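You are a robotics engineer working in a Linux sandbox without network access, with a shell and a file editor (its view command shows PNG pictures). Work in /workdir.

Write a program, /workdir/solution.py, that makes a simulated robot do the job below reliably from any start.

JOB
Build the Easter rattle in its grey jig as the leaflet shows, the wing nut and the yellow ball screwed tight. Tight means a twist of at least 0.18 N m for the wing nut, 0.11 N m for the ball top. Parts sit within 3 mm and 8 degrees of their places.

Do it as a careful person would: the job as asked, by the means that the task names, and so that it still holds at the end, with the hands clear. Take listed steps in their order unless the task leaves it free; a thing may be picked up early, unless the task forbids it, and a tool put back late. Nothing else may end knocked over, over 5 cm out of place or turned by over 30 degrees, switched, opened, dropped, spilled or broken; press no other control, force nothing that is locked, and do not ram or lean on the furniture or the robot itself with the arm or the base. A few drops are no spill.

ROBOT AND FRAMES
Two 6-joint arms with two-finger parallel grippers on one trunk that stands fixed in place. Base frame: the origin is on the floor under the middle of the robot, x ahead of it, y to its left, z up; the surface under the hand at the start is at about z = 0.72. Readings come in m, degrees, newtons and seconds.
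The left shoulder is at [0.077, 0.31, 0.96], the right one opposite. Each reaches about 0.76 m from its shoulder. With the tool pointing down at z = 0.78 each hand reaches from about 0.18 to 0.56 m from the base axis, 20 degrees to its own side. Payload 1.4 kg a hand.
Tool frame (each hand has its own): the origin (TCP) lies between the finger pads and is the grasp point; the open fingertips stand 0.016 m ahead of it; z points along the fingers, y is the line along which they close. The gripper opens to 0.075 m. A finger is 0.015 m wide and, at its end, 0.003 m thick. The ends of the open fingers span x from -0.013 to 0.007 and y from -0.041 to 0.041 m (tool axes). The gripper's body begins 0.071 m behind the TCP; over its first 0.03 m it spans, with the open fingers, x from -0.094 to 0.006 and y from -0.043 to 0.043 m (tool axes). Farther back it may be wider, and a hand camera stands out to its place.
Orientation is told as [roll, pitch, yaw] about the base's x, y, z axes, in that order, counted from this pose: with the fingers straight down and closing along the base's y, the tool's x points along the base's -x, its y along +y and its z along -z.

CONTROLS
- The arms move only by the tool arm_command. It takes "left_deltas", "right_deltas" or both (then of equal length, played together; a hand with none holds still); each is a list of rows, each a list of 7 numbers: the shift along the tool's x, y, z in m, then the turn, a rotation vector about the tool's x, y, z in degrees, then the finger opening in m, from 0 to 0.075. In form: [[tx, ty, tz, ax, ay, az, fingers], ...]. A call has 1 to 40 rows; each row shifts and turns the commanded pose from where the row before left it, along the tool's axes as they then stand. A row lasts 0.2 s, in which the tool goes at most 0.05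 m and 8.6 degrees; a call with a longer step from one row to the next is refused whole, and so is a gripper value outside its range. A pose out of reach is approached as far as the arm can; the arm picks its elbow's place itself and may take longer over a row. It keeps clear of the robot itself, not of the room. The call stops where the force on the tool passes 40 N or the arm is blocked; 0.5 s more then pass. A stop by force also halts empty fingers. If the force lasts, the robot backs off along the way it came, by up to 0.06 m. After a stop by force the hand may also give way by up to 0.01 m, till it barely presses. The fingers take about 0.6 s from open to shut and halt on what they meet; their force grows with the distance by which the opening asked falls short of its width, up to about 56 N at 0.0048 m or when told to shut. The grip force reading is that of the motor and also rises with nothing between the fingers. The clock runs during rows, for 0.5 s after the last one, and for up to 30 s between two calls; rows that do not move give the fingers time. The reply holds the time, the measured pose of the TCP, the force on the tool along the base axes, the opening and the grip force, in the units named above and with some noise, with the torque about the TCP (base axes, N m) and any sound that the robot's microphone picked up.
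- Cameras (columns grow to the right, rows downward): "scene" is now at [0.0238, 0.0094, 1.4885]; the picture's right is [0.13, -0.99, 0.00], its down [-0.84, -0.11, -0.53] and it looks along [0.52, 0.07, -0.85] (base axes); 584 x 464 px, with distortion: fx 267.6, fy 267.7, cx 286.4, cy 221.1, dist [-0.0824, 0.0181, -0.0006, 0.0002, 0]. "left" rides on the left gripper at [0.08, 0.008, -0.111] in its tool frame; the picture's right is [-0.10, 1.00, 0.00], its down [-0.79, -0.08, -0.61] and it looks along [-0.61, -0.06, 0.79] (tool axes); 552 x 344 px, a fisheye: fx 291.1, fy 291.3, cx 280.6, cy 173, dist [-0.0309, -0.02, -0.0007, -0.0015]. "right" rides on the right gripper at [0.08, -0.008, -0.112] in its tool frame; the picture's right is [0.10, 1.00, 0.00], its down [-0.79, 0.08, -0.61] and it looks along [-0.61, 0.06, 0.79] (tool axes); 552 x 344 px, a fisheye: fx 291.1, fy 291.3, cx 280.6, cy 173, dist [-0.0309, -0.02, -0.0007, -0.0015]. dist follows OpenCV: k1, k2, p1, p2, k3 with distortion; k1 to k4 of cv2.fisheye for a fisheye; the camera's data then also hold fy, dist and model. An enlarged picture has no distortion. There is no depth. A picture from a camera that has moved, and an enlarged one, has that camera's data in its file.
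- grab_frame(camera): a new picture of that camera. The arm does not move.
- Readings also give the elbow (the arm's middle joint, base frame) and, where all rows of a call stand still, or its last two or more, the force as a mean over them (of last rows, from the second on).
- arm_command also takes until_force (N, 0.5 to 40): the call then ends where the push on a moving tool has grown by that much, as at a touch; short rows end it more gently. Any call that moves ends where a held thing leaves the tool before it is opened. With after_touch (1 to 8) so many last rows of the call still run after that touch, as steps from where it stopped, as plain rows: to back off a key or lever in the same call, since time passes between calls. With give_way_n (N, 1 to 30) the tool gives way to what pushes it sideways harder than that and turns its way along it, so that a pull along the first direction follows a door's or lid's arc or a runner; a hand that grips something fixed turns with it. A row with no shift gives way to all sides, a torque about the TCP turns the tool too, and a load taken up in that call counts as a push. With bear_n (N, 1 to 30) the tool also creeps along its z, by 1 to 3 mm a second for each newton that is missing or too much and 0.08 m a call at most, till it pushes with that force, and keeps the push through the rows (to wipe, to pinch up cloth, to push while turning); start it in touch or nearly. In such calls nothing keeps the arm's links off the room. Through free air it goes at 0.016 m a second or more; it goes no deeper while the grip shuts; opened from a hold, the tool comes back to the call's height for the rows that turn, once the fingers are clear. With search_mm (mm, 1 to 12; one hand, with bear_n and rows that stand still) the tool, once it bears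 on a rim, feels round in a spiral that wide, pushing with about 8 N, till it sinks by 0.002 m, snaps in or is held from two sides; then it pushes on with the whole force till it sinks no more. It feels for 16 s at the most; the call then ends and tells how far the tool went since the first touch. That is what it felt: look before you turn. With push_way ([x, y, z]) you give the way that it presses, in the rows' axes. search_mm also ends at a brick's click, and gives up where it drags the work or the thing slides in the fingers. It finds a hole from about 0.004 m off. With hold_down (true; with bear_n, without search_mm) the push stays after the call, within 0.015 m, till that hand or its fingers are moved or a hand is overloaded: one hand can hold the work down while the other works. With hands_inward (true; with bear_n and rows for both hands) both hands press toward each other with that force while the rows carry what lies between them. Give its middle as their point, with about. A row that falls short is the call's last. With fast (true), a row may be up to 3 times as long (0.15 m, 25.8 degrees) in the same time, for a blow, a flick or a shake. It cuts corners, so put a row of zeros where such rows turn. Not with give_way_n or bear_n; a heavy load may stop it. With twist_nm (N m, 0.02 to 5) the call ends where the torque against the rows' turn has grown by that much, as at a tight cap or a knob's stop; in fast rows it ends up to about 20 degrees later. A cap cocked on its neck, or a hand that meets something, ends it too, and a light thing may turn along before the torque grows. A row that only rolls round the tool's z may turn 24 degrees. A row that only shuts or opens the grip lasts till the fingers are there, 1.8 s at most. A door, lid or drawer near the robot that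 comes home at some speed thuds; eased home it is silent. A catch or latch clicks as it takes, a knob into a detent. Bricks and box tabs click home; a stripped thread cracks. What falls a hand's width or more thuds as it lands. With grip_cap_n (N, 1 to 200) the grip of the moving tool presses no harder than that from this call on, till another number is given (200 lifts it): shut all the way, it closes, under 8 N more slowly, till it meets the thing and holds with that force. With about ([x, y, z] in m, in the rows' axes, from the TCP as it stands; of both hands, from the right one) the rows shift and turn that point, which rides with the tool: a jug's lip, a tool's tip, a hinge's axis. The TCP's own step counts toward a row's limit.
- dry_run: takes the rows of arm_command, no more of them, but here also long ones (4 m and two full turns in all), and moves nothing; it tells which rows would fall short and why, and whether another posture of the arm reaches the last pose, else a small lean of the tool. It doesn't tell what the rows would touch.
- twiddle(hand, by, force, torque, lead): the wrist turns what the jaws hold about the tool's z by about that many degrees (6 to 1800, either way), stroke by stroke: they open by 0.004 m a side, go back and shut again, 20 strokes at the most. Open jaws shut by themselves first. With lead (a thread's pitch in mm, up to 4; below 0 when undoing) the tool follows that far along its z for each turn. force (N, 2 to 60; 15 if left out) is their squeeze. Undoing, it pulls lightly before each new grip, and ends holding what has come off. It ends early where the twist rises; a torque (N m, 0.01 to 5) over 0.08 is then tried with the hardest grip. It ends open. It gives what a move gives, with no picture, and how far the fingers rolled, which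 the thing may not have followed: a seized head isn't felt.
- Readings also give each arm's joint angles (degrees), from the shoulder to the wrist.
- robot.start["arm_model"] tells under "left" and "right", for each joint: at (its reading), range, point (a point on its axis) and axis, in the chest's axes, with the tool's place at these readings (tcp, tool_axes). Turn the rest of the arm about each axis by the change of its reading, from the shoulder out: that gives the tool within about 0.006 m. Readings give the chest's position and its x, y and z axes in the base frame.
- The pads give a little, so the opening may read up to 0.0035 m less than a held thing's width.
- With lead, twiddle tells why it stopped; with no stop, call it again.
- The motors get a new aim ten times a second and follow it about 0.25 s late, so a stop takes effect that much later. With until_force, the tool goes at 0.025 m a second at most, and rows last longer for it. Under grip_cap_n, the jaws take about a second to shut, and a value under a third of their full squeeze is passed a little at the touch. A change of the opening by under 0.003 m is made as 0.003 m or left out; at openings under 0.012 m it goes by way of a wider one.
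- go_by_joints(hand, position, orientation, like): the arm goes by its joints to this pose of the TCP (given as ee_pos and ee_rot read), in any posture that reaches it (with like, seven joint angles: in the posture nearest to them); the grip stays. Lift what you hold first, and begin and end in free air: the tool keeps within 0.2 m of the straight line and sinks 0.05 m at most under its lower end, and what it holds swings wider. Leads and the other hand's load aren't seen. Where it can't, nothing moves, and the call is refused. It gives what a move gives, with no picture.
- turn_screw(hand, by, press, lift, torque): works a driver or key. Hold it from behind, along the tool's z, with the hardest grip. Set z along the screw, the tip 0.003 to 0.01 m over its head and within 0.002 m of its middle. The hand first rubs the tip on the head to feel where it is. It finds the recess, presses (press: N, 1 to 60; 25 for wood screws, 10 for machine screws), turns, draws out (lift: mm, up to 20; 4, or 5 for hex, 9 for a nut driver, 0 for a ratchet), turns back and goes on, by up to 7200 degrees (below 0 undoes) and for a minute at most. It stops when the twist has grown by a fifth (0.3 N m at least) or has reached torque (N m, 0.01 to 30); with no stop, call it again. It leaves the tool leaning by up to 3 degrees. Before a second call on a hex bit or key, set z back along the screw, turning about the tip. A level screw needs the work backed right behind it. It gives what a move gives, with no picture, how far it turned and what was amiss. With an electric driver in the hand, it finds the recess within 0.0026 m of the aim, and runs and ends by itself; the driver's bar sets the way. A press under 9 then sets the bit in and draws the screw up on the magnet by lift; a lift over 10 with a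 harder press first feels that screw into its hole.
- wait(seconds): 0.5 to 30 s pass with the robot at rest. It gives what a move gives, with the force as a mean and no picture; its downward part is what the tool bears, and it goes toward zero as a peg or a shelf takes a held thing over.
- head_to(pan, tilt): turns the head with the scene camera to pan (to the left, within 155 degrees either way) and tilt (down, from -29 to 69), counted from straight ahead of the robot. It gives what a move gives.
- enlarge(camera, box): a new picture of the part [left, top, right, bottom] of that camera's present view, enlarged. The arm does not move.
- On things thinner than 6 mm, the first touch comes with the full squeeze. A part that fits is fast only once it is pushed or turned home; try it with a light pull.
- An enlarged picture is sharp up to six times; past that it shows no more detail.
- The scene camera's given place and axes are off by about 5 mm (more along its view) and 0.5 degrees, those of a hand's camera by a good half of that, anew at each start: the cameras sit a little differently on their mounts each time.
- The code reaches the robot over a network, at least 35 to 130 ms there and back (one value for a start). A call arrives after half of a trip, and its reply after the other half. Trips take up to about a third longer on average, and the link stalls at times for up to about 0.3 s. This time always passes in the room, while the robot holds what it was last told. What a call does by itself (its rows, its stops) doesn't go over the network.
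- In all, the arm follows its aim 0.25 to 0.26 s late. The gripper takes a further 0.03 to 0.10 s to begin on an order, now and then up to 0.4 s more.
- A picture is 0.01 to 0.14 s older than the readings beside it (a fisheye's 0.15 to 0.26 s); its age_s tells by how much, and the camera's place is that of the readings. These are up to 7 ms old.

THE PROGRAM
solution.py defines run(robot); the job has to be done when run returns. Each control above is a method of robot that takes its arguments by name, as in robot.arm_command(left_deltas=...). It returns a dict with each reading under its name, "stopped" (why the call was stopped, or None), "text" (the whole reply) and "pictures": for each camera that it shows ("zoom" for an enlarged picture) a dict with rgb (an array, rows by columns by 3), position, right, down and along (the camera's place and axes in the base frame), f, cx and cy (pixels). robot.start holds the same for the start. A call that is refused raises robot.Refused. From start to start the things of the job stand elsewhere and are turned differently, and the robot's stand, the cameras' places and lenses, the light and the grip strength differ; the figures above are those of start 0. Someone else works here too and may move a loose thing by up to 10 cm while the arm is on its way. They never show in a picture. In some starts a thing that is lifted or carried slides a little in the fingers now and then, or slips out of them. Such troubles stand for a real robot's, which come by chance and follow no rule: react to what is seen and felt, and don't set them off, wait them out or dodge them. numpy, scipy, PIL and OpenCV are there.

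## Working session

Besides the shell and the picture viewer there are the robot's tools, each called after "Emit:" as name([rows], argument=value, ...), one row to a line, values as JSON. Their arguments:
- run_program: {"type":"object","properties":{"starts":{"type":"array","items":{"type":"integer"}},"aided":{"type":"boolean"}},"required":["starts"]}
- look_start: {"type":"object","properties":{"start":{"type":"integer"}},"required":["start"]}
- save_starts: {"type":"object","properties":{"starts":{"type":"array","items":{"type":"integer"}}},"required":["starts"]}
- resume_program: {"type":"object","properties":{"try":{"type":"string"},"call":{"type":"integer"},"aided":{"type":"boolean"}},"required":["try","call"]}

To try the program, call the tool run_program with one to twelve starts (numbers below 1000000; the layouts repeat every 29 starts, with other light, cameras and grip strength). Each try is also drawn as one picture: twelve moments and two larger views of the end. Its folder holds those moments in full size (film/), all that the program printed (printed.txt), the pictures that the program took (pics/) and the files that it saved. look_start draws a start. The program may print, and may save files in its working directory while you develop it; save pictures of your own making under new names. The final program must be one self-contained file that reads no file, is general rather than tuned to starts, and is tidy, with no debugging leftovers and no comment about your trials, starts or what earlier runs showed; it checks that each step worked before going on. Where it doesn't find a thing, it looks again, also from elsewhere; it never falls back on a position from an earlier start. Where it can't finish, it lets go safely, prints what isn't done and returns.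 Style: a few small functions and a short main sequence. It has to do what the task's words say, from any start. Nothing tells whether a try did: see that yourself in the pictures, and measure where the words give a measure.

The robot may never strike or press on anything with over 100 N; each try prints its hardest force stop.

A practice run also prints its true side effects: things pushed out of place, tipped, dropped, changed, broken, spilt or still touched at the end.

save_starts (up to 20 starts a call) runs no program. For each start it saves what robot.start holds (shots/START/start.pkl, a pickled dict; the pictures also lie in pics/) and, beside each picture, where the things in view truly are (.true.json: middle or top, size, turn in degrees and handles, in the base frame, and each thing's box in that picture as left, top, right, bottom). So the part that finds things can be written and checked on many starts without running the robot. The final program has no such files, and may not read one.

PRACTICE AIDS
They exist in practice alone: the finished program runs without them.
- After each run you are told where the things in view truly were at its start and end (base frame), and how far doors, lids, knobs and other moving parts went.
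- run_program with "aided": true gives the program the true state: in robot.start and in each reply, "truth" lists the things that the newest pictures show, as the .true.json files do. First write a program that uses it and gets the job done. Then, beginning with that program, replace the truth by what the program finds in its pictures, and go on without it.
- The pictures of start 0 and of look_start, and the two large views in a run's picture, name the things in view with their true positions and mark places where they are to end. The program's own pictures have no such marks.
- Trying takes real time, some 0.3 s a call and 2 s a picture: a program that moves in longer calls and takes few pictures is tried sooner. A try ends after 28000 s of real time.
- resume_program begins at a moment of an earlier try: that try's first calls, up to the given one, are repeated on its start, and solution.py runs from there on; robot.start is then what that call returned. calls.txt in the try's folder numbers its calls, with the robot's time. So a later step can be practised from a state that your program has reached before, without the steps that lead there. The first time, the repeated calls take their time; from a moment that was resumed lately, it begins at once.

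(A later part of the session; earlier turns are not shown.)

```bash
cd /workdir; du -sh . ; rm -rf runs/044_*/pics runs/044_*/ov runs/038_start16/pics; du -sh .; wc solution.py; head -60 solution.py; grep -n "open(\|pickle\|imread\|truth" solution.py
```

```text
2.2G	.
504M	.
 1736 11149 87900 solution.py
"""Build the Easter rattle in its jig with two arms.

Every part has an edge model. The head camera finds the parts, the hand cameras
measure them and the arms' own errors, and a planner picks a grasp that reaches
both the part and its place, by way of the table where one grasp cannot.
"""
import contextlib
import functools
import itertools

import cv2
import numpy as np
from scipy.linalg import block_diag
from scipy.optimize import linprog
from scipy.spatial import cKDTree
from scipy.spatial.transform import Rotation

TABLE = 0.72
inv, norm = np.linalg.inv, np.linalg.norm


class Trouble(Exception):
    """A step did not work."""


# ---------------------------------------------------------------- poses

def rot(v):
    return Rotation.from_rotvec(np.array(v, float)).as_matrix()


def rotvec(R):
    return Rotation.from_matrix(np.array(R)).as_rotvec()


def rx(degrees):
    return rot(np.multiply.outer(np.radians(degrees), [1, 0, 0]))


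def ry(degrees):
    return rot(np.multiply.outer(np.radians(degrees), [0, 1, 0]))


def rz(degrees):
    return rot(np.multiply.outer(np.radians(degrees), [0, 0, 1]))


def pose(p=(0, 0, 0), R=np.eye(3)):
    T = np.zeros(np.broadcast_shapes(np.shape(p)[:-1], R.shape[:-2]) + (4, 4))
    T[..., :3, :3], T[..., :3, 3], T[..., 3, 3] = R, p, 1
    return T


def up(height):
    return pose([0, 0, height])


def apply(T, points):
    return np.asarray(points) @ T[:3, :3].T + T[:3, 3]
```

Emit:
run_program(starts=[27,28,132,146,164,167,179,194,199,211,244,275])

```text
start 27: the program ran to its end; ended at 1770 s after 1538 calls; force stops 0; side effects: none; picture: runs/045_start27/film.png
truly, at the start (base frame, m): rattle handle middle [0.446, -0.161, 0.789], turned -88.0 degrees; plain cheek middle [0.623, 0.227, 0.757], turned -161.0 degrees; cog wheel middle [0.389, 0.229, 0.732], turned 25.0 degrees; slotted end block middle [0.677, -0.008, 0.733], turned 111.0 degrees; wooden reed middle [0.459, -0.255, 0.753], turned -88.0 degrees; painted cheek middle [0.512, 0.314, 0.738], turned -121.0 degrees; wing nut middle [0.504, -0.058, 0.727], turned 71.0 degrees; ball top middle [0.451, 0.088, 0.734], turned 130.0 degrees; rattle parts block middle [0.428, -0.221, 0.735], turned -88.0 degrees; cheek rest middle [0.55, 0.29, 0.727], turned -121.0 degrees
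truly, at the end (base frame, m): rattle handle middle [0.565, 0.07, 0.791], turned -2.0 degrees; plain cheek middle [0.565, -0.008, 0.827], turned -90.0 degrees; cog wheel middle [0.565, 0.07, 0.82], turned -3.0 degrees; slotted end block middle [0.566, -0.078, 0.821], turned -90.0 degrees; wooden reed middle [0.565, -0.011, 0.82], turned -90.0 degrees; painted cheek middle [0.565, -0.008, 0.837], turned -90.0 degrees; wing nut middle [0.566, -0.094, 0.85], turned -10.0 degrees; ball top middle [0.565, 0.07, 0.857], turned 94.0 degrees; rooster body middle [0.487, -0.595, 0.746], turned -90.0 degrees; rattle parts block middle [0.428, -0.221, 0.735], turned -88.0 degrees; axle block middle [0.49, -0.74, 0.741], turned -90.0 degrees; cart wheel middle [0.61, -0.52, 0.769], turned -90.0 degrees
The nut is tight at 0.27 N m.
The ball is tight at 0.32 N m.
The rattle is built.

start 28: the program ran to its end; ended at 2137 s after 1856 calls; force stops 0; side effects: none; picture: runs/045_start28/film.png
truly, at the start (base frame, m): rattle handle middle [0.547, -0.093, 0.789], turned -93.0 degrees; plain cheek middle [0.548, 0.483, 0.76], turned 100.0 degrees; cog wheel middle [0.343, 0.277, 0.732], turned 30.0 degrees; slotted end block middle [0.604, 0.245, 0.733], turned 96.0 degrees; wooden reed middle [0.552, -0.188, 0.753], turned -93.0 degrees; painted cheek middle [0.433, 0.408, 0.738], turned -88.0 degrees; wing nut middle [0.425, 0.224, 0.727], turned 33.0 degrees; ball top middle [0.36, -0.041, 0.734], turned 7.0 degrees; rattle parts block middle [0.524, -0.151, 0.735], turned -93.0 degrees; cheek rest middle [0.478, 0.409, 0.727], turned -88.0 degrees; cart wheel middle [0.56, -0.37, 0.769], turned -90.0 degrees; rooster body middle [0.437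, -0.445, 0.746], turned -90.0 degrees
truly, at the end (base frame, m): rattle handle middle [0.515, 0.22, 0.791], turned 178.0 degrees; plain cheek middle [0.515, 0.141, 0.827], turned -90.0 degrees; cog wheel middle [0.515, 0.22, 0.82], turned -92.0 degrees; slotted end block middle [0.515, 0.071, 0.821], turned -90.0 degrees; wooden reed middle [0.515, 0.138, 0.82], turned 90.0 degrees; painted cheek middle [0.515, 0.142, 0.837], turned -90.0 degrees; wing nut middle [0.515, 0.055, 0.85], turned -21.0 degrees; ball top middle [0.515, 0.22, 0.857], turned 66.0 degrees; rooster body middle [0.437, -0.445, 0.746], turned -90.0 degrees; axle block middle [0.44, -0.59, 0.741], turned -90.0 degrees; cheek rest middle [0.479, 0.408, 0.727], turned -88.0 degrees; cart wheel middle [0.56, -0.435, 0.769], turned -90.0 degrees; linchpin middle [0.56, -0.495, 0.746], turned -90.0 degrees; linchpin middle [0.56, -0.545, 0.746], turned -90.0 degrees; drawbar grip middle [0.56, -0.595, 0.755], turned -90.0 degrees; cart wheel middle [0.56, -0.37, 0.769], turned -90.0 degrees
Trouble: the left arm was stopped: stopped in row 7 (left hand): the held thing left the tool; the commanded pose is now the measured one
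Trouble: the painted does not go into its place
The nut is tight at 0.26 N m.
The ball is tight at 0.21 N m.
The rattle is built.

start 132: the program ran to its end; ended at 1744 s after 1612 calls; force stops 0; side effects: none; picture: runs/045_start132/film.png
truly, at the start (base frame, m): rattle handle middle [0.52, -0.184, 0.789], turned -89.0 degrees; plain cheek middle [0.563, 0.234, 0.76], turned 130.0 degrees; cog wheel middle [0.402, 0.093, 0.732], turned -99.0 degrees; slotted end block middle [0.682, -0.21, 0.733], turned -160.0 degrees; wooden reed middle [0.531, -0.279, 0.753], turned -89.0 degrees; painted cheek middle [0.446, 0.259, 0.738], turned -83.0 degrees; wing nut middle [0.373, 0.351, 0.727], turned -28.0 degrees; ball top middle [0.419, -0.096, 0.734], turned -42.0 degrees; rooster body middle [0.487, -0.545, 0.746], turned -90.0 degrees; cheek rest middle [0.491, 0.264, 0.727], turned -83.0 degrees; rattle parts block middle [0.501, -0.245, 0.735], turned -89.0 degrees; axle block middle [0.49, -0.69, 0.741], turned -90.0 degrees; cart wheel middle [0.61, -0.47, 0.769], turned -90.0 degrees; cart wheel middle [0.61, -0.535, 0.769], turned -90.0 degrees; linchpin middle [0.61, -0.595, 0.746], turned -90.0 degrees; wheel parts block middle [0.61, -0.585, 0.731], turned -90.0 degrees
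truly, at the end (base frame, m): rattle handle middle [0.565, 0.12, 0.791], turned -92.0 degrees; plain cheek middle [0.565, 0.042, 0.827], turned -90.0 degrees; cog wheel middle [0.565, 0.12, 0.82], turned -93.0 degrees; slotted end block middle [0.566, -0.028, 0.821], turned -90.0 degrees; wooden reed middle [0.566, 0.039, 0.82], turned 90.0 degrees; painted cheek middle [0.565, 0.042, 0.837], turned -90.0 degrees; wing nut middle [0.565, -0.044, 0.85], turned -13.0 degrees; ball top middle [0.565, 0.12, 0.857], turned -117.0 degrees; rooster body middle [0.487, -0.545, 0.746], turned -90.0 degrees; axle block middle [0.49, -0.69, 0.741], turned -90.0 degrees; cart wheel middle [0.61, -0.47, 0.769], turned -90.0 degrees; cart wheel middle [0.61, -0.535, 0.769], turned -90.0 degrees; rattle parts block middle [0.5, -0.244, 0.735], turned -89.0 degrees
The nut is tight at 0.25 N m.
The ball is tight at 0.29 N m.
The rattle is built.

start 146: the program ran to its end; ended at 1564 s after 1388 calls; force stops 0; side effects: none; picture: runs/045_start146/film.png
truly, at the start (base frame, m): rattle handle middle [0.45, -0.111, 0.789], turned -94.0 degrees; plain cheek middle [0.476, 0.573, 0.752], turned -39.0 degrees; cog wheel middle [0.326, 0.294, 0.732], turned 19.0 degrees; slotted end block middle [0.574, 0.335, 0.733], turned -2.0 degrees; wooden reed middle [0.454, -0.207, 0.753], turned -94.0 degrees; painted cheek middle [0.339, 0.488, 0.738], turned -90.0 degrees; wing nut middle [0.391, 0.17, 0.727], turned 177.0 degrees; ball top middle [0.535, -0.128, 0.734], turned -17.0 degrees; rooster body middle [0.437, -0.445, 0.746], turned -90.0 degrees; axle block middle [0.44, -0.59, 0.741], turned -90.0 degrees; cart wheel middle [0.56, -0.435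, 0.769], turned -90.0 degrees; cart wheel middle [0.56, -0.37, 0.769], turned -90.0 degrees; linchpin middle [0.56, -0.495, 0.746], turned -90.0 degrees; linchpin middle [0.56, -0.545, 0.746], turned -90.0 degrees; wheel parts block middle [0.56, -0.485, 0.731], turned -90.0 degrees; rattle parts block middle [0.426, -0.17, 0.735], turned -94.0 degrees
truly, at the end (base frame, m): rattle handle middle [0.515, 0.22, 0.791], turned 178.0 degrees; plain cheek middle [0.515, 0.142, 0.827], turned -90.0 degrees; cog wheel middle [0.515, 0.22, 0.82], turned -3.0 degrees; slotted end block middle [0.515, 0.072, 0.821], turned -90.0 degrees; wooden reed middle [0.515, 0.139, 0.82], turned -90.0 degrees; painted cheek middle [0.515, 0.142, 0.837], turned -90.0 degrees; wing nut middle [0.515, 0.056, 0.85], turned 6.0 degrees; ball top middle [0.515, 0.22, 0.857], turned -65.0 degrees; rooster body middle [0.437, -0.445, 0.746], turned -90.0 degrees; cheek rest middle [0.384, 0.488, 0.727], turned -90.0 degrees; axle block middle [0.44, -0.59, 0.741], turned -90.0 degrees; cart wheel middle [0.56, -0.435, 0.769], turned -90.0 degrees; linchpin middle [0.56, -0.495, 0.746], turned -90.0 degrees; linchpin middle [0.56, -0.545, 0.746], turned -90.0 degrees; cart wheel middle [0.56, -0.37, 0.769], turned -90.0 degrees; drawbar grip middle [0.56, -0.595, 0.755], turned -90.0 degrees
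The nut is tight at 0.26 N m.
The ball is tight at 0.24 N m.
The rattle is built.

start 164: the program ran to its end; ended at 1712 s after 1507 calls; force stops 0; side effects: none; picture: runs/045_start164/film.png
truly, at the start (base frame, m): rattle handle middle [0.418, -0.256, 0.789], turned -84.0 degrees; plain cheek middle [0.552, 0.286, 0.759], turned 96.0 degrees; cog wheel middle [0.317, -0.145, 0.732], turned -164.0 degrees; slotted end block middle [0.422, 0.169, 0.733], turned 117.0 degrees; wooden reed middle [0.438, -0.349, 0.753], turned -84.0 degrees; painted cheek middle [0.455, 0.363, 0.738], turned -89.0 degrees; wing nut middle [0.463, -0.142, 0.727], turned -120.0 degrees; ball top middle [0.324, 0.261, 0.734], turned -68.0 degrees; rattle parts block middle [0.404, -0.318, 0.735], turned -84.0 degrees; cheek rest middle [0.5, 0.364, 0.727], turned -89.0 degrees; rooster body middle [0.437, -0.595, 0.746], turned -90.0 degrees; cart wheel middle [0.56, -0.52, 0.769], turned -90.0 degrees
truly, at the end (base frame, m): rattle handle middle [0.515, 0.07, 0.791], turned -92.0 degrees; plain cheek middle [0.515, -0.008, 0.827], turned -90.0 degrees; cog wheel middle [0.515, 0.07, 0.82], turned -93.0 degrees; slotted end block middle [0.515, -0.079, 0.821], turned -90.0 degrees; wooden reed middle [0.515, -0.011, 0.82], turned 90.0 degrees; painted cheek middle [0.515, -0.008, 0.837], turned -90.0 degrees; wing nut middle [0.515, -0.094, 0.85], turned -12.0 degrees; ball top middle [0.515, 0.07, 0.857], turned -39.0 degrees; rooster body middle [0.437, -0.595, 0.746], turned -90.0 degrees; rattle parts block middle [0.403, -0.318, 0.735], turned -84.0 degrees; cheek rest middle [0.495, 0.365, 0.727], turned -91.0 degrees; axle block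 middle [0.44, -0.74, 0.741], turned -90.0 degrees; cart wheel middle [0.56, -0.52, 0.769], turned -90.0 degrees; cart wheel middle [0.56, -0.585, 0.769], turned -90.0 degrees; wheel parts block middle [0.56, -0.635, 0.731], turned -90.0 degrees; linchpin middle [0.56, -0.695, 0.746], turned -90.0 degrees
The nut is tight at 0.34 N m.
The ball is tight at 0.23 N m.
The rattle is built.

start 167: the program ran to its end; ended at 1682 s after 1108 calls; force stops 0; side effects: rattle nut on the floor; picture: runs/045_start167/film.png
truly, at the start (base frame, m): rattle handle middle [0.449, -0.179, 0.789], turned -87.0 degrees; plain cheek middle [0.623, 0.132, 0.755], turned -80.0 degrees; cog wheel middle [0.448, 0.35, 0.732], turned -153.0 degrees; slotted end block middle [0.58, -0.377, 0.733], turned 105.0 degrees; wooden reed middle [0.465, -0.273, 0.753], turned -87.0 degrees; painted cheek middle [0.554, 0.305, 0.738], turned -107.0 degrees; wing nut middle [0.508, -0.065, 0.727], turned -152.0 degrees; ball top middle [0.558, -0.177, 0.734], turned -33.0 degrees; rattle parts block middle [0.433, -0.24, 0.735], turned -87.0 degrees; cart wheel middle [0.61, -0.52, 0.769], turned -90.0 degrees; rooster body middle [0.487, -0.595, 0.746], turned -90.0 degrees
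truly, at the end (base frame, m): rattle handle middle [0.565, 0.07, 0.791], turned 0.0 degrees; plain cheek middle [0.565, -0.008, 0.827], turned -90.0 degrees; cog wheel middle [0.565, 0.07, 0.821], turned -180.0 degrees; slotted end block middle [0.566, -0.078, 0.821], turned -90.0 degrees; wooden reed middle [0.565, -0.011, 0.82], turned -90.0 degrees; painted cheek middle [0.565, -0.008, 0.837], turned -90.0 degrees; wing nut middle [0.211, -0.186, 0.007], turned 90.0 degrees; ball top middle [0.558, -0.177, 0.734], turned -33.0 degrees; rooster body middle [0.487, -0.595, 0.746], turned -90.0 degrees; rattle parts block middle [0.433, -0.239, 0.735], turned -87.0 degrees; axle block middle [0.49, -0.74, 0.741], turned -90.0 degrees; cart wheel middle [0.61, -0.52, 0.769], turned -90.0 degrees; cart wheel middle [0.61, -0.585, 0.769], turned -90.0 degrees
Trouble: the right arm was stopped: stopped in row 8 (right hand): the held thing left the tool; the commanded pose is now the measured one
Trouble: the nut was not found
Trouble: the nut was not found
Trouble: the nut was not found
Trouble: the nut was not found
Trouble: the nut was not found
Trouble: the nut was not found
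Trouble: the nut was not found
Not done: nut, ball

start 179: the program ran to its end; ended at 1462 s after 1420 calls; force stops 0; side effects: none; picture: runs/045_start179/film.png
truly, at the start (base frame, m): rattle handle middle [0.531, -0.101, 0.789], turned -124.0 degrees; plain cheek middle [0.561, 0.439, 0.761], turned 105.0 degrees; cog wheel middle [0.63, 0.073, 0.732], turned 38.0 degrees; slotted end block middle [0.384, 0.269, 0.733], turned 174.0 degrees; wooden reed middle [0.486, -0.185, 0.753], turned -124.0 degrees; painted cheek middle [0.478, 0.535, 0.738], turned -116.0 degrees; wing nut middle [0.344, 0.399, 0.727], turned 28.0 degrees; ball top middle [0.371, 0.043, 0.734], turned -132.0 degrees; rattle parts block middle [0.481, -0.139, 0.735], turned -124.0 degrees; cheek rest middle [0.518, 0.516, 0.727], turned -116.0 degrees
truly, at the end (base frame, m): rattle handle middle [0.515, 0.22, 0.791], turned -92.0 degrees; plain cheek middle [0.515, 0.142, 0.827], turned -90.0 degrees; cog wheel middle [0.515, 0.22, 0.82], turned 177.0 degrees; slotted end block middle [0.515, 0.072, 0.821], turned -90.0 degrees; wooden reed middle [0.514, 0.139, 0.82], turned -90.0 degrees; painted cheek middle [0.515, 0.142, 0.837], turned -90.0 degrees; wing nut middle [0.515, 0.056, 0.85], turned -3.0 degrees; ball top middle [0.515, 0.22, 0.857], turned -78.0 degrees; rooster body middle [0.437, -0.445, 0.746], turned -90.0 degrees; axle block middle [0.44, -0.59, 0.741], turned -90.0 degrees; cart wheel middle [0.56, -0.435, 0.769], turned -90.0 degrees; linchpin middle [0.56, -0.495, 0.746], turned -90.0 degrees; linchpin middle [0.56, -0.545, 0.746], turned -90.0 degrees; cart wheel middle [0.56, -0.37, 0.769], turned -90.0 degrees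; drawbar grip middle [0.56, -0.595, 0.755], turned -90.0 degrees; wheel parts block middle [0.56, -0.485, 0.731], turned -90.0 degrees
The nut is tight at 0.26 N m.
The ball is tight at 0.34 N m.
The rattle is built.

start 194: the program ran to its end; ended at 1540 s after 1480 calls; force stops 0; side effects: none; picture: runs/045_start194/film.png
truly, at the start (base frame, m): rattle handle middle [0.463, 0.029, 0.789], turned -99.0 degrees; plain cheek middle [0.532, 0.569, 0.747], turned -41.0 degrees; cog wheel middle [0.443, 0.157, 0.732], turned 107.0 degrees; slotted end block middle [0.677, 0.284, 0.733], turned 15.0 degrees; wooden reed middle [0.458, -0.066, 0.753], turned -99.0 degrees; painted cheek middle [0.417, 0.461, 0.738], turned -76.0 degrees; wing nut middle [0.468, 0.29, 0.727], turned -81.0 degrees; ball top middle [0.607, -0.141, 0.734], turned 161.0 degrees; rooster body middle [0.487, -0.395, 0.746], turned -90.0 degrees; axle block middle [0.49, -0.54, 0.741], turned -90.0 degrees; cart wheel middle [0.61, -0.385, 0.769], turned -90.0 degrees; linchpin middle [0.61, -0.445, 0.746], turned -90.0 degrees; cart wheel middle [0.61, -0.32, 0.769], turned -90.0 degrees; linchpin middle [0.61, -0.495, 0.746], turned -90.0 degrees; wheel parts block middle [0.61, -0.435, 0.731], turned -90.0 degrees; drawbar grip middle [0.61, -0.545, 0.755], turned -90.0 degrees
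truly, at the end (base frame, m): rattle handle middle [0.565, 0.27, 0.791], turned -92.0 degrees; plain cheek middle [0.565, 0.192, 0.827], turned -90.0 degrees; cog wheel middle [0.565, 0.27, 0.82], turned 177.0 degrees; slotted end block middle [0.565, 0.122, 0.821], turned -90.0 degrees; wooden reed middle [0.566, 0.189, 0.82], turned -91.0 degrees; painted cheek middle [0.565, 0.192, 0.837], turned -90.0 degrees; wing nut middle [0.566, 0.106, 0.85], turned 18.0 degrees; ball top middle [0.565, 0.27, 0.857], turned -85.0 degrees; rooster body middle [0.487, -0.395, 0.746], turned -90.0 degrees; axle block middle [0.49, -0.54, 0.741], turned -90.0 degrees; cheek rest middle [0.46, 0.471, 0.727], turned -76.0 degrees; linchpin middle [0.61, -0.495, 0.746], turned -90.0 degrees; linchpin middle [0.61, -0.445, 0.746], turned -90.0 degrees; cart wheel middle [0.61, -0.385, 0.769], turned -90.0 degrees; drawbar grip middle [0.61, -0.545, 0.755], turned -90.0 degrees; wheel parts block middle [0.61, -0.435, 0.731], turned -90.0 degrees
The nut is tight at 0.27 N m.
The ball is tight at 0.21 N m.
The rattle is built.

start 199: the program ran to its end; ended at 1628 s after 1629 calls; force stops 0; side effects: none; picture: runs/045_start199/film.png
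truly, at the start (base frame, m): rattle handle middle [0.471, -0.002, 0.789], turned -78.0 degrees; plain cheek middle [0.548, 0.393, 0.753], turned -147.0 degrees; cog wheel middle [0.398, 0.308, 0.732], turned -104.0 degrees; slotted end block middle [0.658, -0.05, 0.733], turned 100.0 degrees; wooden reed middle [0.5, -0.093, 0.753], turned -78.0 degrees; painted cheek middle [0.438, 0.506, 0.738], turned -104.0 degrees; wing nut middle [0.495, 0.261, 0.727], turned 180.0 degrees; ball top middle [0.596, -0.036, 0.734], turned -129.0 degrees; rooster body middle [0.487, -0.445, 0.746], turned -90.0 degrees; axle block middle [0.49, -0.59, 0.741], turned -90.0 degrees; cart wheel middle [0.61, -0.435, 0.769], turned -90.0 degrees; cart wheel middle [0.61, -0.37, 0.769], turned -90.0 degrees; linchpin middle [0.61, -0.495, 0.746], turned -90.0 degrees; cheek rest middle [0.482, 0.495, 0.727], turned -104.0 degrees; wheel parts block middle [0.61, -0.485, 0.731], turned -90.0 degrees; linchpin middle [0.61, -0.545, 0.746], turned -90.0 degrees
truly, at the end (base frame, m): rattle handle middle [0.565, 0.22, 0.791], turned -2.0 degrees; plain cheek middle [0.565, 0.142, 0.827], turned -90.0 degrees; cog wheel middle [0.565, 0.22, 0.82], turned -3.0 degrees; slotted end block middle [0.566, 0.072, 0.821], turned -90.0 degrees; wooden reed middle [0.566, 0.139, 0.82], turned -90.0 degrees; painted cheek middle [0.565, 0.142, 0.837], turned -90.0 degrees; wing nut middle [0.566, 0.056, 0.85], turned -106.0 degrees; ball top middle [0.565, 0.22, 0.857], turned -120.0 degrees; rooster body middle [0.487, -0.445, 0.746], turned -90.0 degrees; axle block middle [0.49, -0.59, 0.741], turned -90.0 degrees; cheek rest middle [0.482, 0.495, 0.727], turned -104.0 degrees; cart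 wheel middle [0.61, -0.435, 0.769], turned -90.0 degrees; linchpin middle [0.61, -0.495, 0.746], turned -90.0 degrees; linchpin middle [0.61, -0.545, 0.746], turned -90.0 degrees; cart wheel middle [0.61, -0.37, 0.769], turned -90.0 degrees; drawbar grip middle [0.61, -0.595, 0.755], turned -90.0 degrees
The nut is tight at 0.29 N m.
The ball is tight at 0.19 N m.
The rattle is built.

start 211: the program ran to its end; ended at 1370 s after 1273 calls; force stops 0; side effects: none; picture: runs/045_start211/film.png
truly, at the start (base frame, m): rattle handle middle [0.494, -0.077, 0.789], turned -92.0 degrees; plain cheek middle [0.535, 0.491, 0.751], turned 1.0 degrees; cog wheel middle [0.521, 0.354, 0.732], turned -26.0 degrees; slotted end block middle [0.414, 0.267, 0.733], turned -87.0 degrees; wooden reed middle [0.501, -0.173, 0.753], turned -92.0 degrees; painted cheek middle [0.392, 0.506, 0.738], turned -93.0 degrees; wing nut middle [0.439, 0.2, 0.727], turned -159.0 degrees; ball top middle [0.666, 0.14, 0.734], turned -133.0 degrees; rattle parts block middle [0.472, -0.137, 0.735], turned -92.0 degrees; cheek rest middle [0.437, 0.504, 0.727], turned -93.0 degrees
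truly, at the end (base frame, m): rattle handle middle [0.565, 0.22, 0.791], turned -92.0 degrees; plain cheek middle [0.565, 0.142, 0.827], turned -90.0 degrees; cog wheel middle [0.565, 0.22, 0.82], turned -93.0 degrees; slotted end block middle [0.565, 0.072, 0.821], turned -90.0 degrees; wooden reed middle [0.565, 0.139, 0.82], turned -90.0 degrees; painted cheek middle [0.565, 0.142, 0.837], turned -90.0 degrees; wing nut middle [0.566, 0.056, 0.85], turned 28.0 degrees; ball top middle [0.565, 0.22, 0.857], turned -127.0 degrees; rooster body middle [0.487, -0.445, 0.746], turned -90.0 degrees; cheek rest middle [0.437, 0.504, 0.727], turned -93.0 degrees; axle block middle [0.49, -0.59, 0.741], turned -90.0 degrees; cart wheel middle [0.61, -0.435, 0.769], turned -90.0 degrees; linchpin middle [0.61, -0.495, 0.746], turned -90.0 degrees; linchpin middle [0.61, -0.545, 0.746], turned -90.0 degrees; cart wheel middle [0.61, -0.37, 0.769], turned -90.0 degrees; drawbar grip middle [0.61, -0.595, 0.755], turned -90.0 degrees
The nut is tight at 0.27 N m.
The ball is tight at 0.25 N m.
The rattle is built.

start 244: the program ran to its end; ended at 1570 s after 1388 calls; force stops 0; side effects: none; picture: runs/045_start244/film.png
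truly, at the start (base frame, m): rattle handle middle [0.415, -0.135, 0.789], turned -58.0 degrees; plain cheek middle [0.592, 0.109, 0.752], turned -117.0 degrees; cog wheel middle [0.429, 0.034, 0.732], turned 23.0 degrees; slotted end block middle [0.325, 0.305, 0.733], turned 25.0 degrees; wooden reed middle [0.474, -0.21, 0.753], turned -58.0 degrees; painted cheek middle [0.48, 0.403, 0.738], turned -119.0 degrees; wing nut middle [0.374, 0.158, 0.727], turned 138.0 degrees; ball top middle [0.61, -0.133, 0.734], turned -85.0 degrees; rattle parts block middle [0.43, -0.197, 0.735], turned -58.0 degrees; cheek rest middle [0.519, 0.382, 0.727], turned -119.0 degrees
truly, at the end (base frame, m): rattle handle middle [0.515, 0.12, 0.791], turned -92.0 degrees; plain cheek middle [0.515, 0.041, 0.827], turned -90.0 degrees; cog wheel middle [0.515, 0.12, 0.82], turned 87.0 degrees; slotted end block middle [0.515, -0.028, 0.821], turned -90.0 degrees; wooden reed middle [0.515, 0.04, 0.82], turned 90.0 degrees; painted cheek middle [0.515, 0.042, 0.837], turned -90.0 degrees; wing nut middle [0.515, -0.045, 0.85], turned -11.0 degrees; ball top middle [0.515, 0.12, 0.857], turned -95.0 degrees; rooster body middle [0.437, -0.545, 0.746], turned -90.0 degrees; axle block middle [0.44, -0.69, 0.741], turned -90.0 degrees; cart wheel middle [0.56, -0.47, 0.769], turned -90.0 degrees; cart wheel middle [0.56, -0.535, 0.769], turned -90.0 degrees; linchpin middle [0.56, -0.595, 0.746], turned -90.0 degrees; wheel parts block middle [0.56, -0.585, 0.731], turned -90.0 degrees; rattle parts block middle [0.43, -0.197, 0.735], turned -58.0 degrees; linchpin middle [0.56, -0.645, 0.746], turned -90.0 degrees
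The nut is tight at 0.26 N m.
The ball is tight at 0.21 N m.
The rattle is built.

start 275: the program ran to its end; ended at 1514 s after 1422 calls; force stops 0; side effects: none; picture: runs/045_start275/film.png
truly, at the start (base frame, m): rattle handle middle [0.452, -0.165, 0.789], turned -76.0 degrees; plain cheek middle [0.592, 0.289, 0.76], turned -107.0 degrees; cog wheel middle [0.417, 0.309, 0.732], turned -11.0 degrees; slotted end block middle [0.388, 0.054, 0.733], turned -139.0 degrees; wooden reed middle [0.486, -0.255, 0.753], turned -76.0 degrees; painted cheek middle [0.502, 0.382, 0.738], turned -96.0 degrees; wing nut middle [0.426, 0.181, 0.727], turned 21.0 degrees; ball top middle [0.575, -0.154, 0.734], turned 29.0 degrees; rooster body middle [0.437, -0.495, 0.746], turned -90.0 degrees; axle block middle [0.44, -0.64, 0.741], turned -90.0 degrees; cart wheel middle [0.56, -0.42, 0.769], turned -90.0 degrees; cart wheel middle [0.56, -0.485, 0.769], turned -90.0 degrees; rattle parts block middle [0.448, -0.228, 0.735], turned -76.0 degrees; linchpin middle [0.56, -0.545, 0.746], turned -90.0 degrees; wheel parts block middle [0.56, -0.535, 0.731], turned -90.0 degrees; linchpin middle [0.56, -0.595, 0.746], turned -90.0 degrees
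truly, at the end (base frame, m): rattle handle middle [0.515, 0.17, 0.791], turned -92.0 degrees; plain cheek middle [0.515, 0.092, 0.827], turned -90.0 degrees; cog wheel middle [0.515, 0.17, 0.82], turned -93.0 degrees; slotted end block middle [0.516, 0.022, 0.821], turned -90.0 degrees; wooden reed middle [0.516, 0.089, 0.82], turned 90.0 degrees; painted cheek middle [0.515, 0.092, 0.837], turned -90.0 degrees; wing nut middle [0.515, 0.006, 0.85], turned -72.0 degrees; ball top middle [0.515, 0.17, 0.857], turned -14.0 degrees; rooster body middle [0.437, -0.495, 0.746], turned -90.0 degrees; axle block middle [0.44, -0.64, 0.741], turned -90.0 degrees; cart wheel middle [0.56, -0.485, 0.769], turned -90.0 degrees; cart wheel middle [0.56, -0.42, 0.769], turned -90.0 degrees; linchpin middle [0.56, -0.545, 0.746], turned -90.0 degrees; rattle parts block middle [0.447, -0.228, 0.735], turned -75.0 degrees; linchpin middle [0.56, -0.595, 0.746], turned -90.0 degrees; wheel parts block middle [0.56, -0.535, 0.731], turned -90.0 degrees
The nut is tight at 0.27 N m.
The ball is tight at 0.22 N m.
The rattle is built.
```

View /workdir/runs/045_start167/film.png

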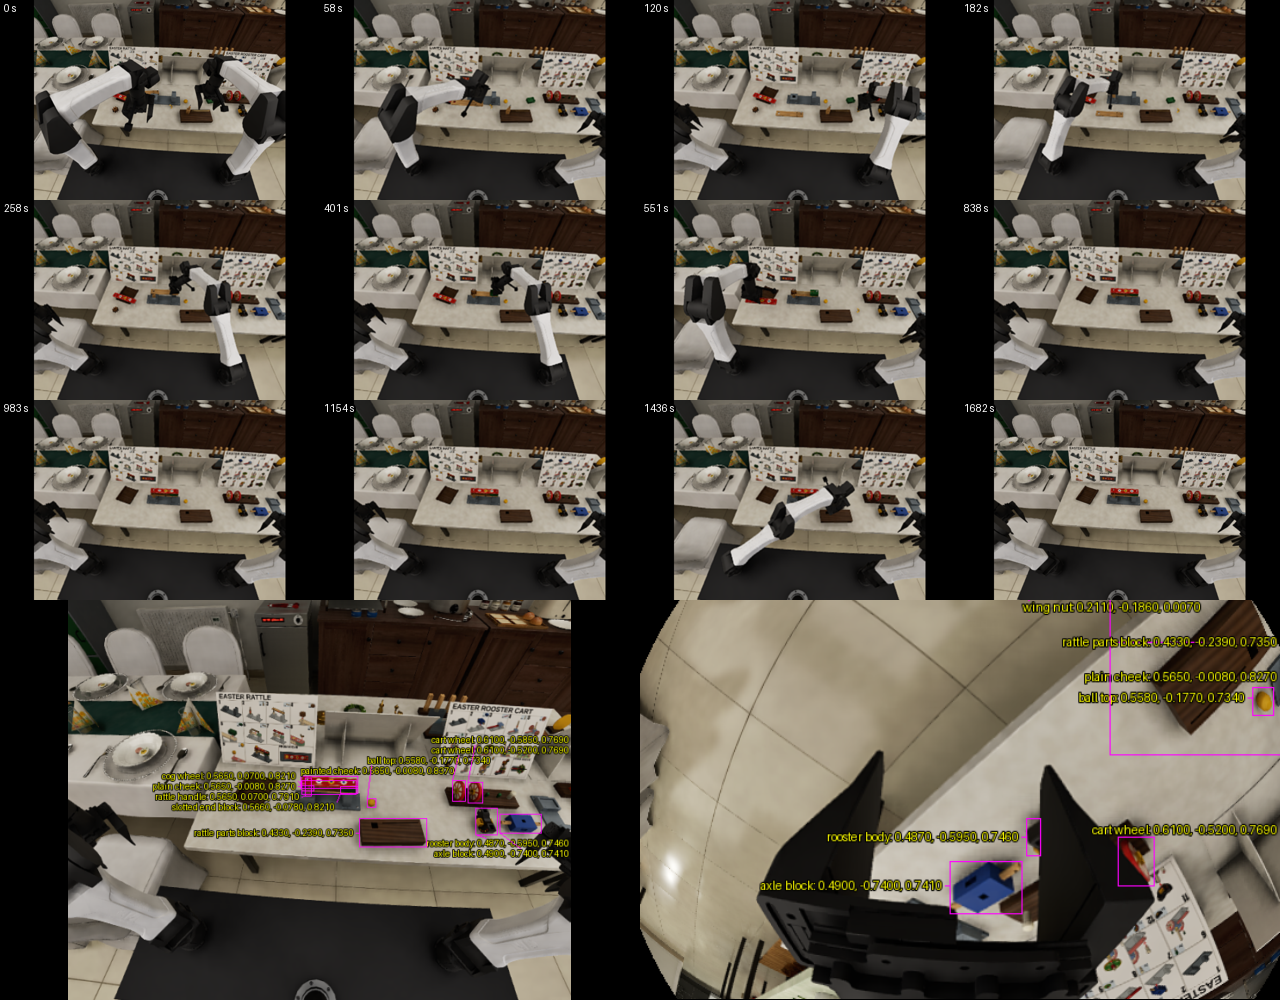

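View /workdir/runs/045_start28/film.png

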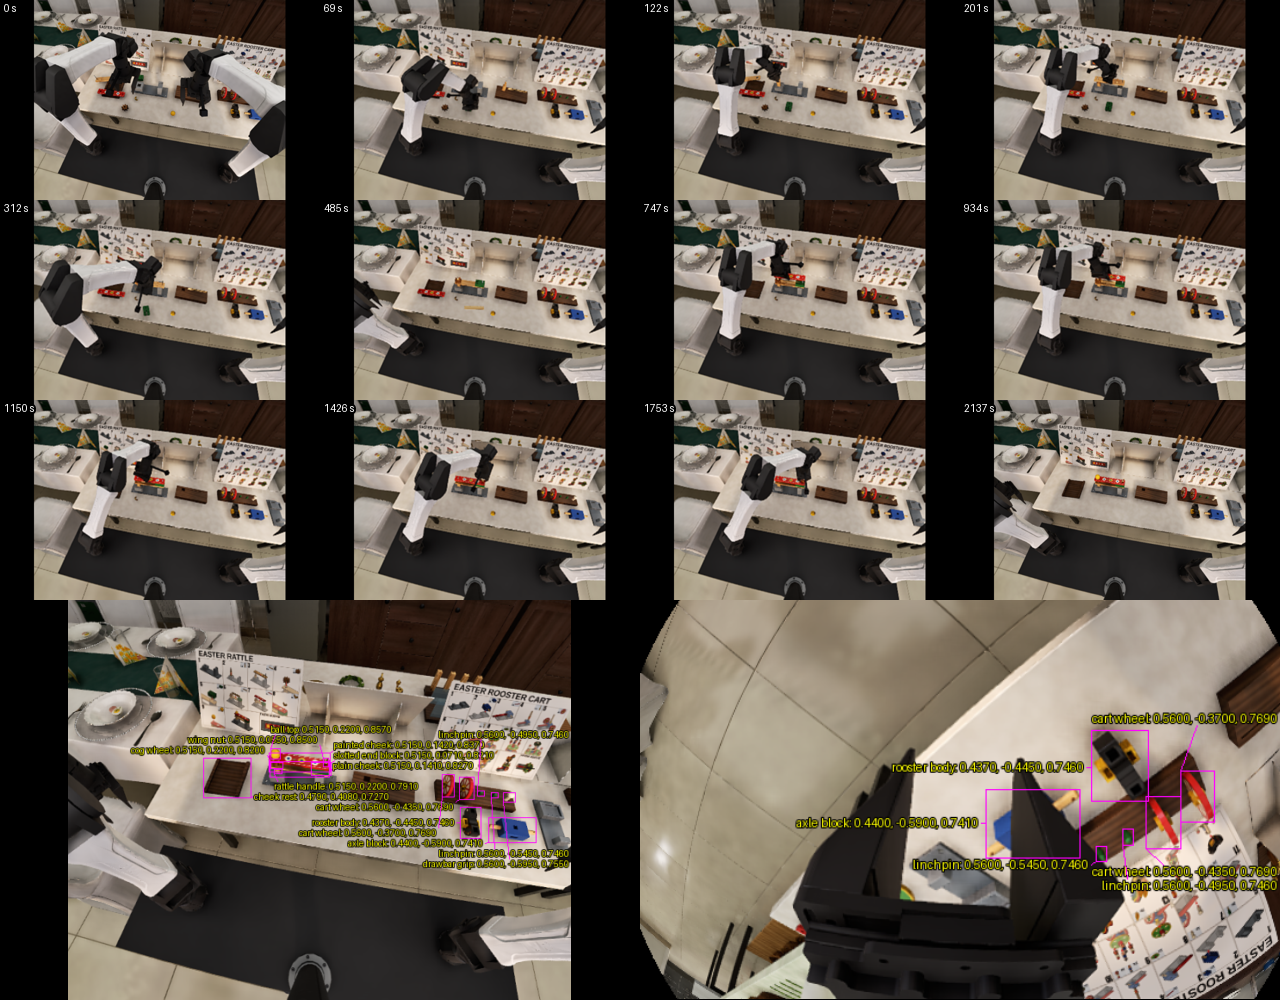

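```bash
cd /workdir; ls runs/045_start167; grep -n "left the tool" runs/045_start167/calls.txt; wc runs/045_start167/calls.txt; head -5 runs/045_start167/calls.txt | cut -c1-300; du -sh .
```

```text
calls.txt
film
film.png
pics
printed.txt
solution.py
 1108  4432 25019 runs/045_start167/calls.txt
1 1.0 s arm_command
2 6.4 s arm_command
3 7.3 s arm_command
4 8.3 s arm_command
5 12.4 s arm_command
2.5G	.
```

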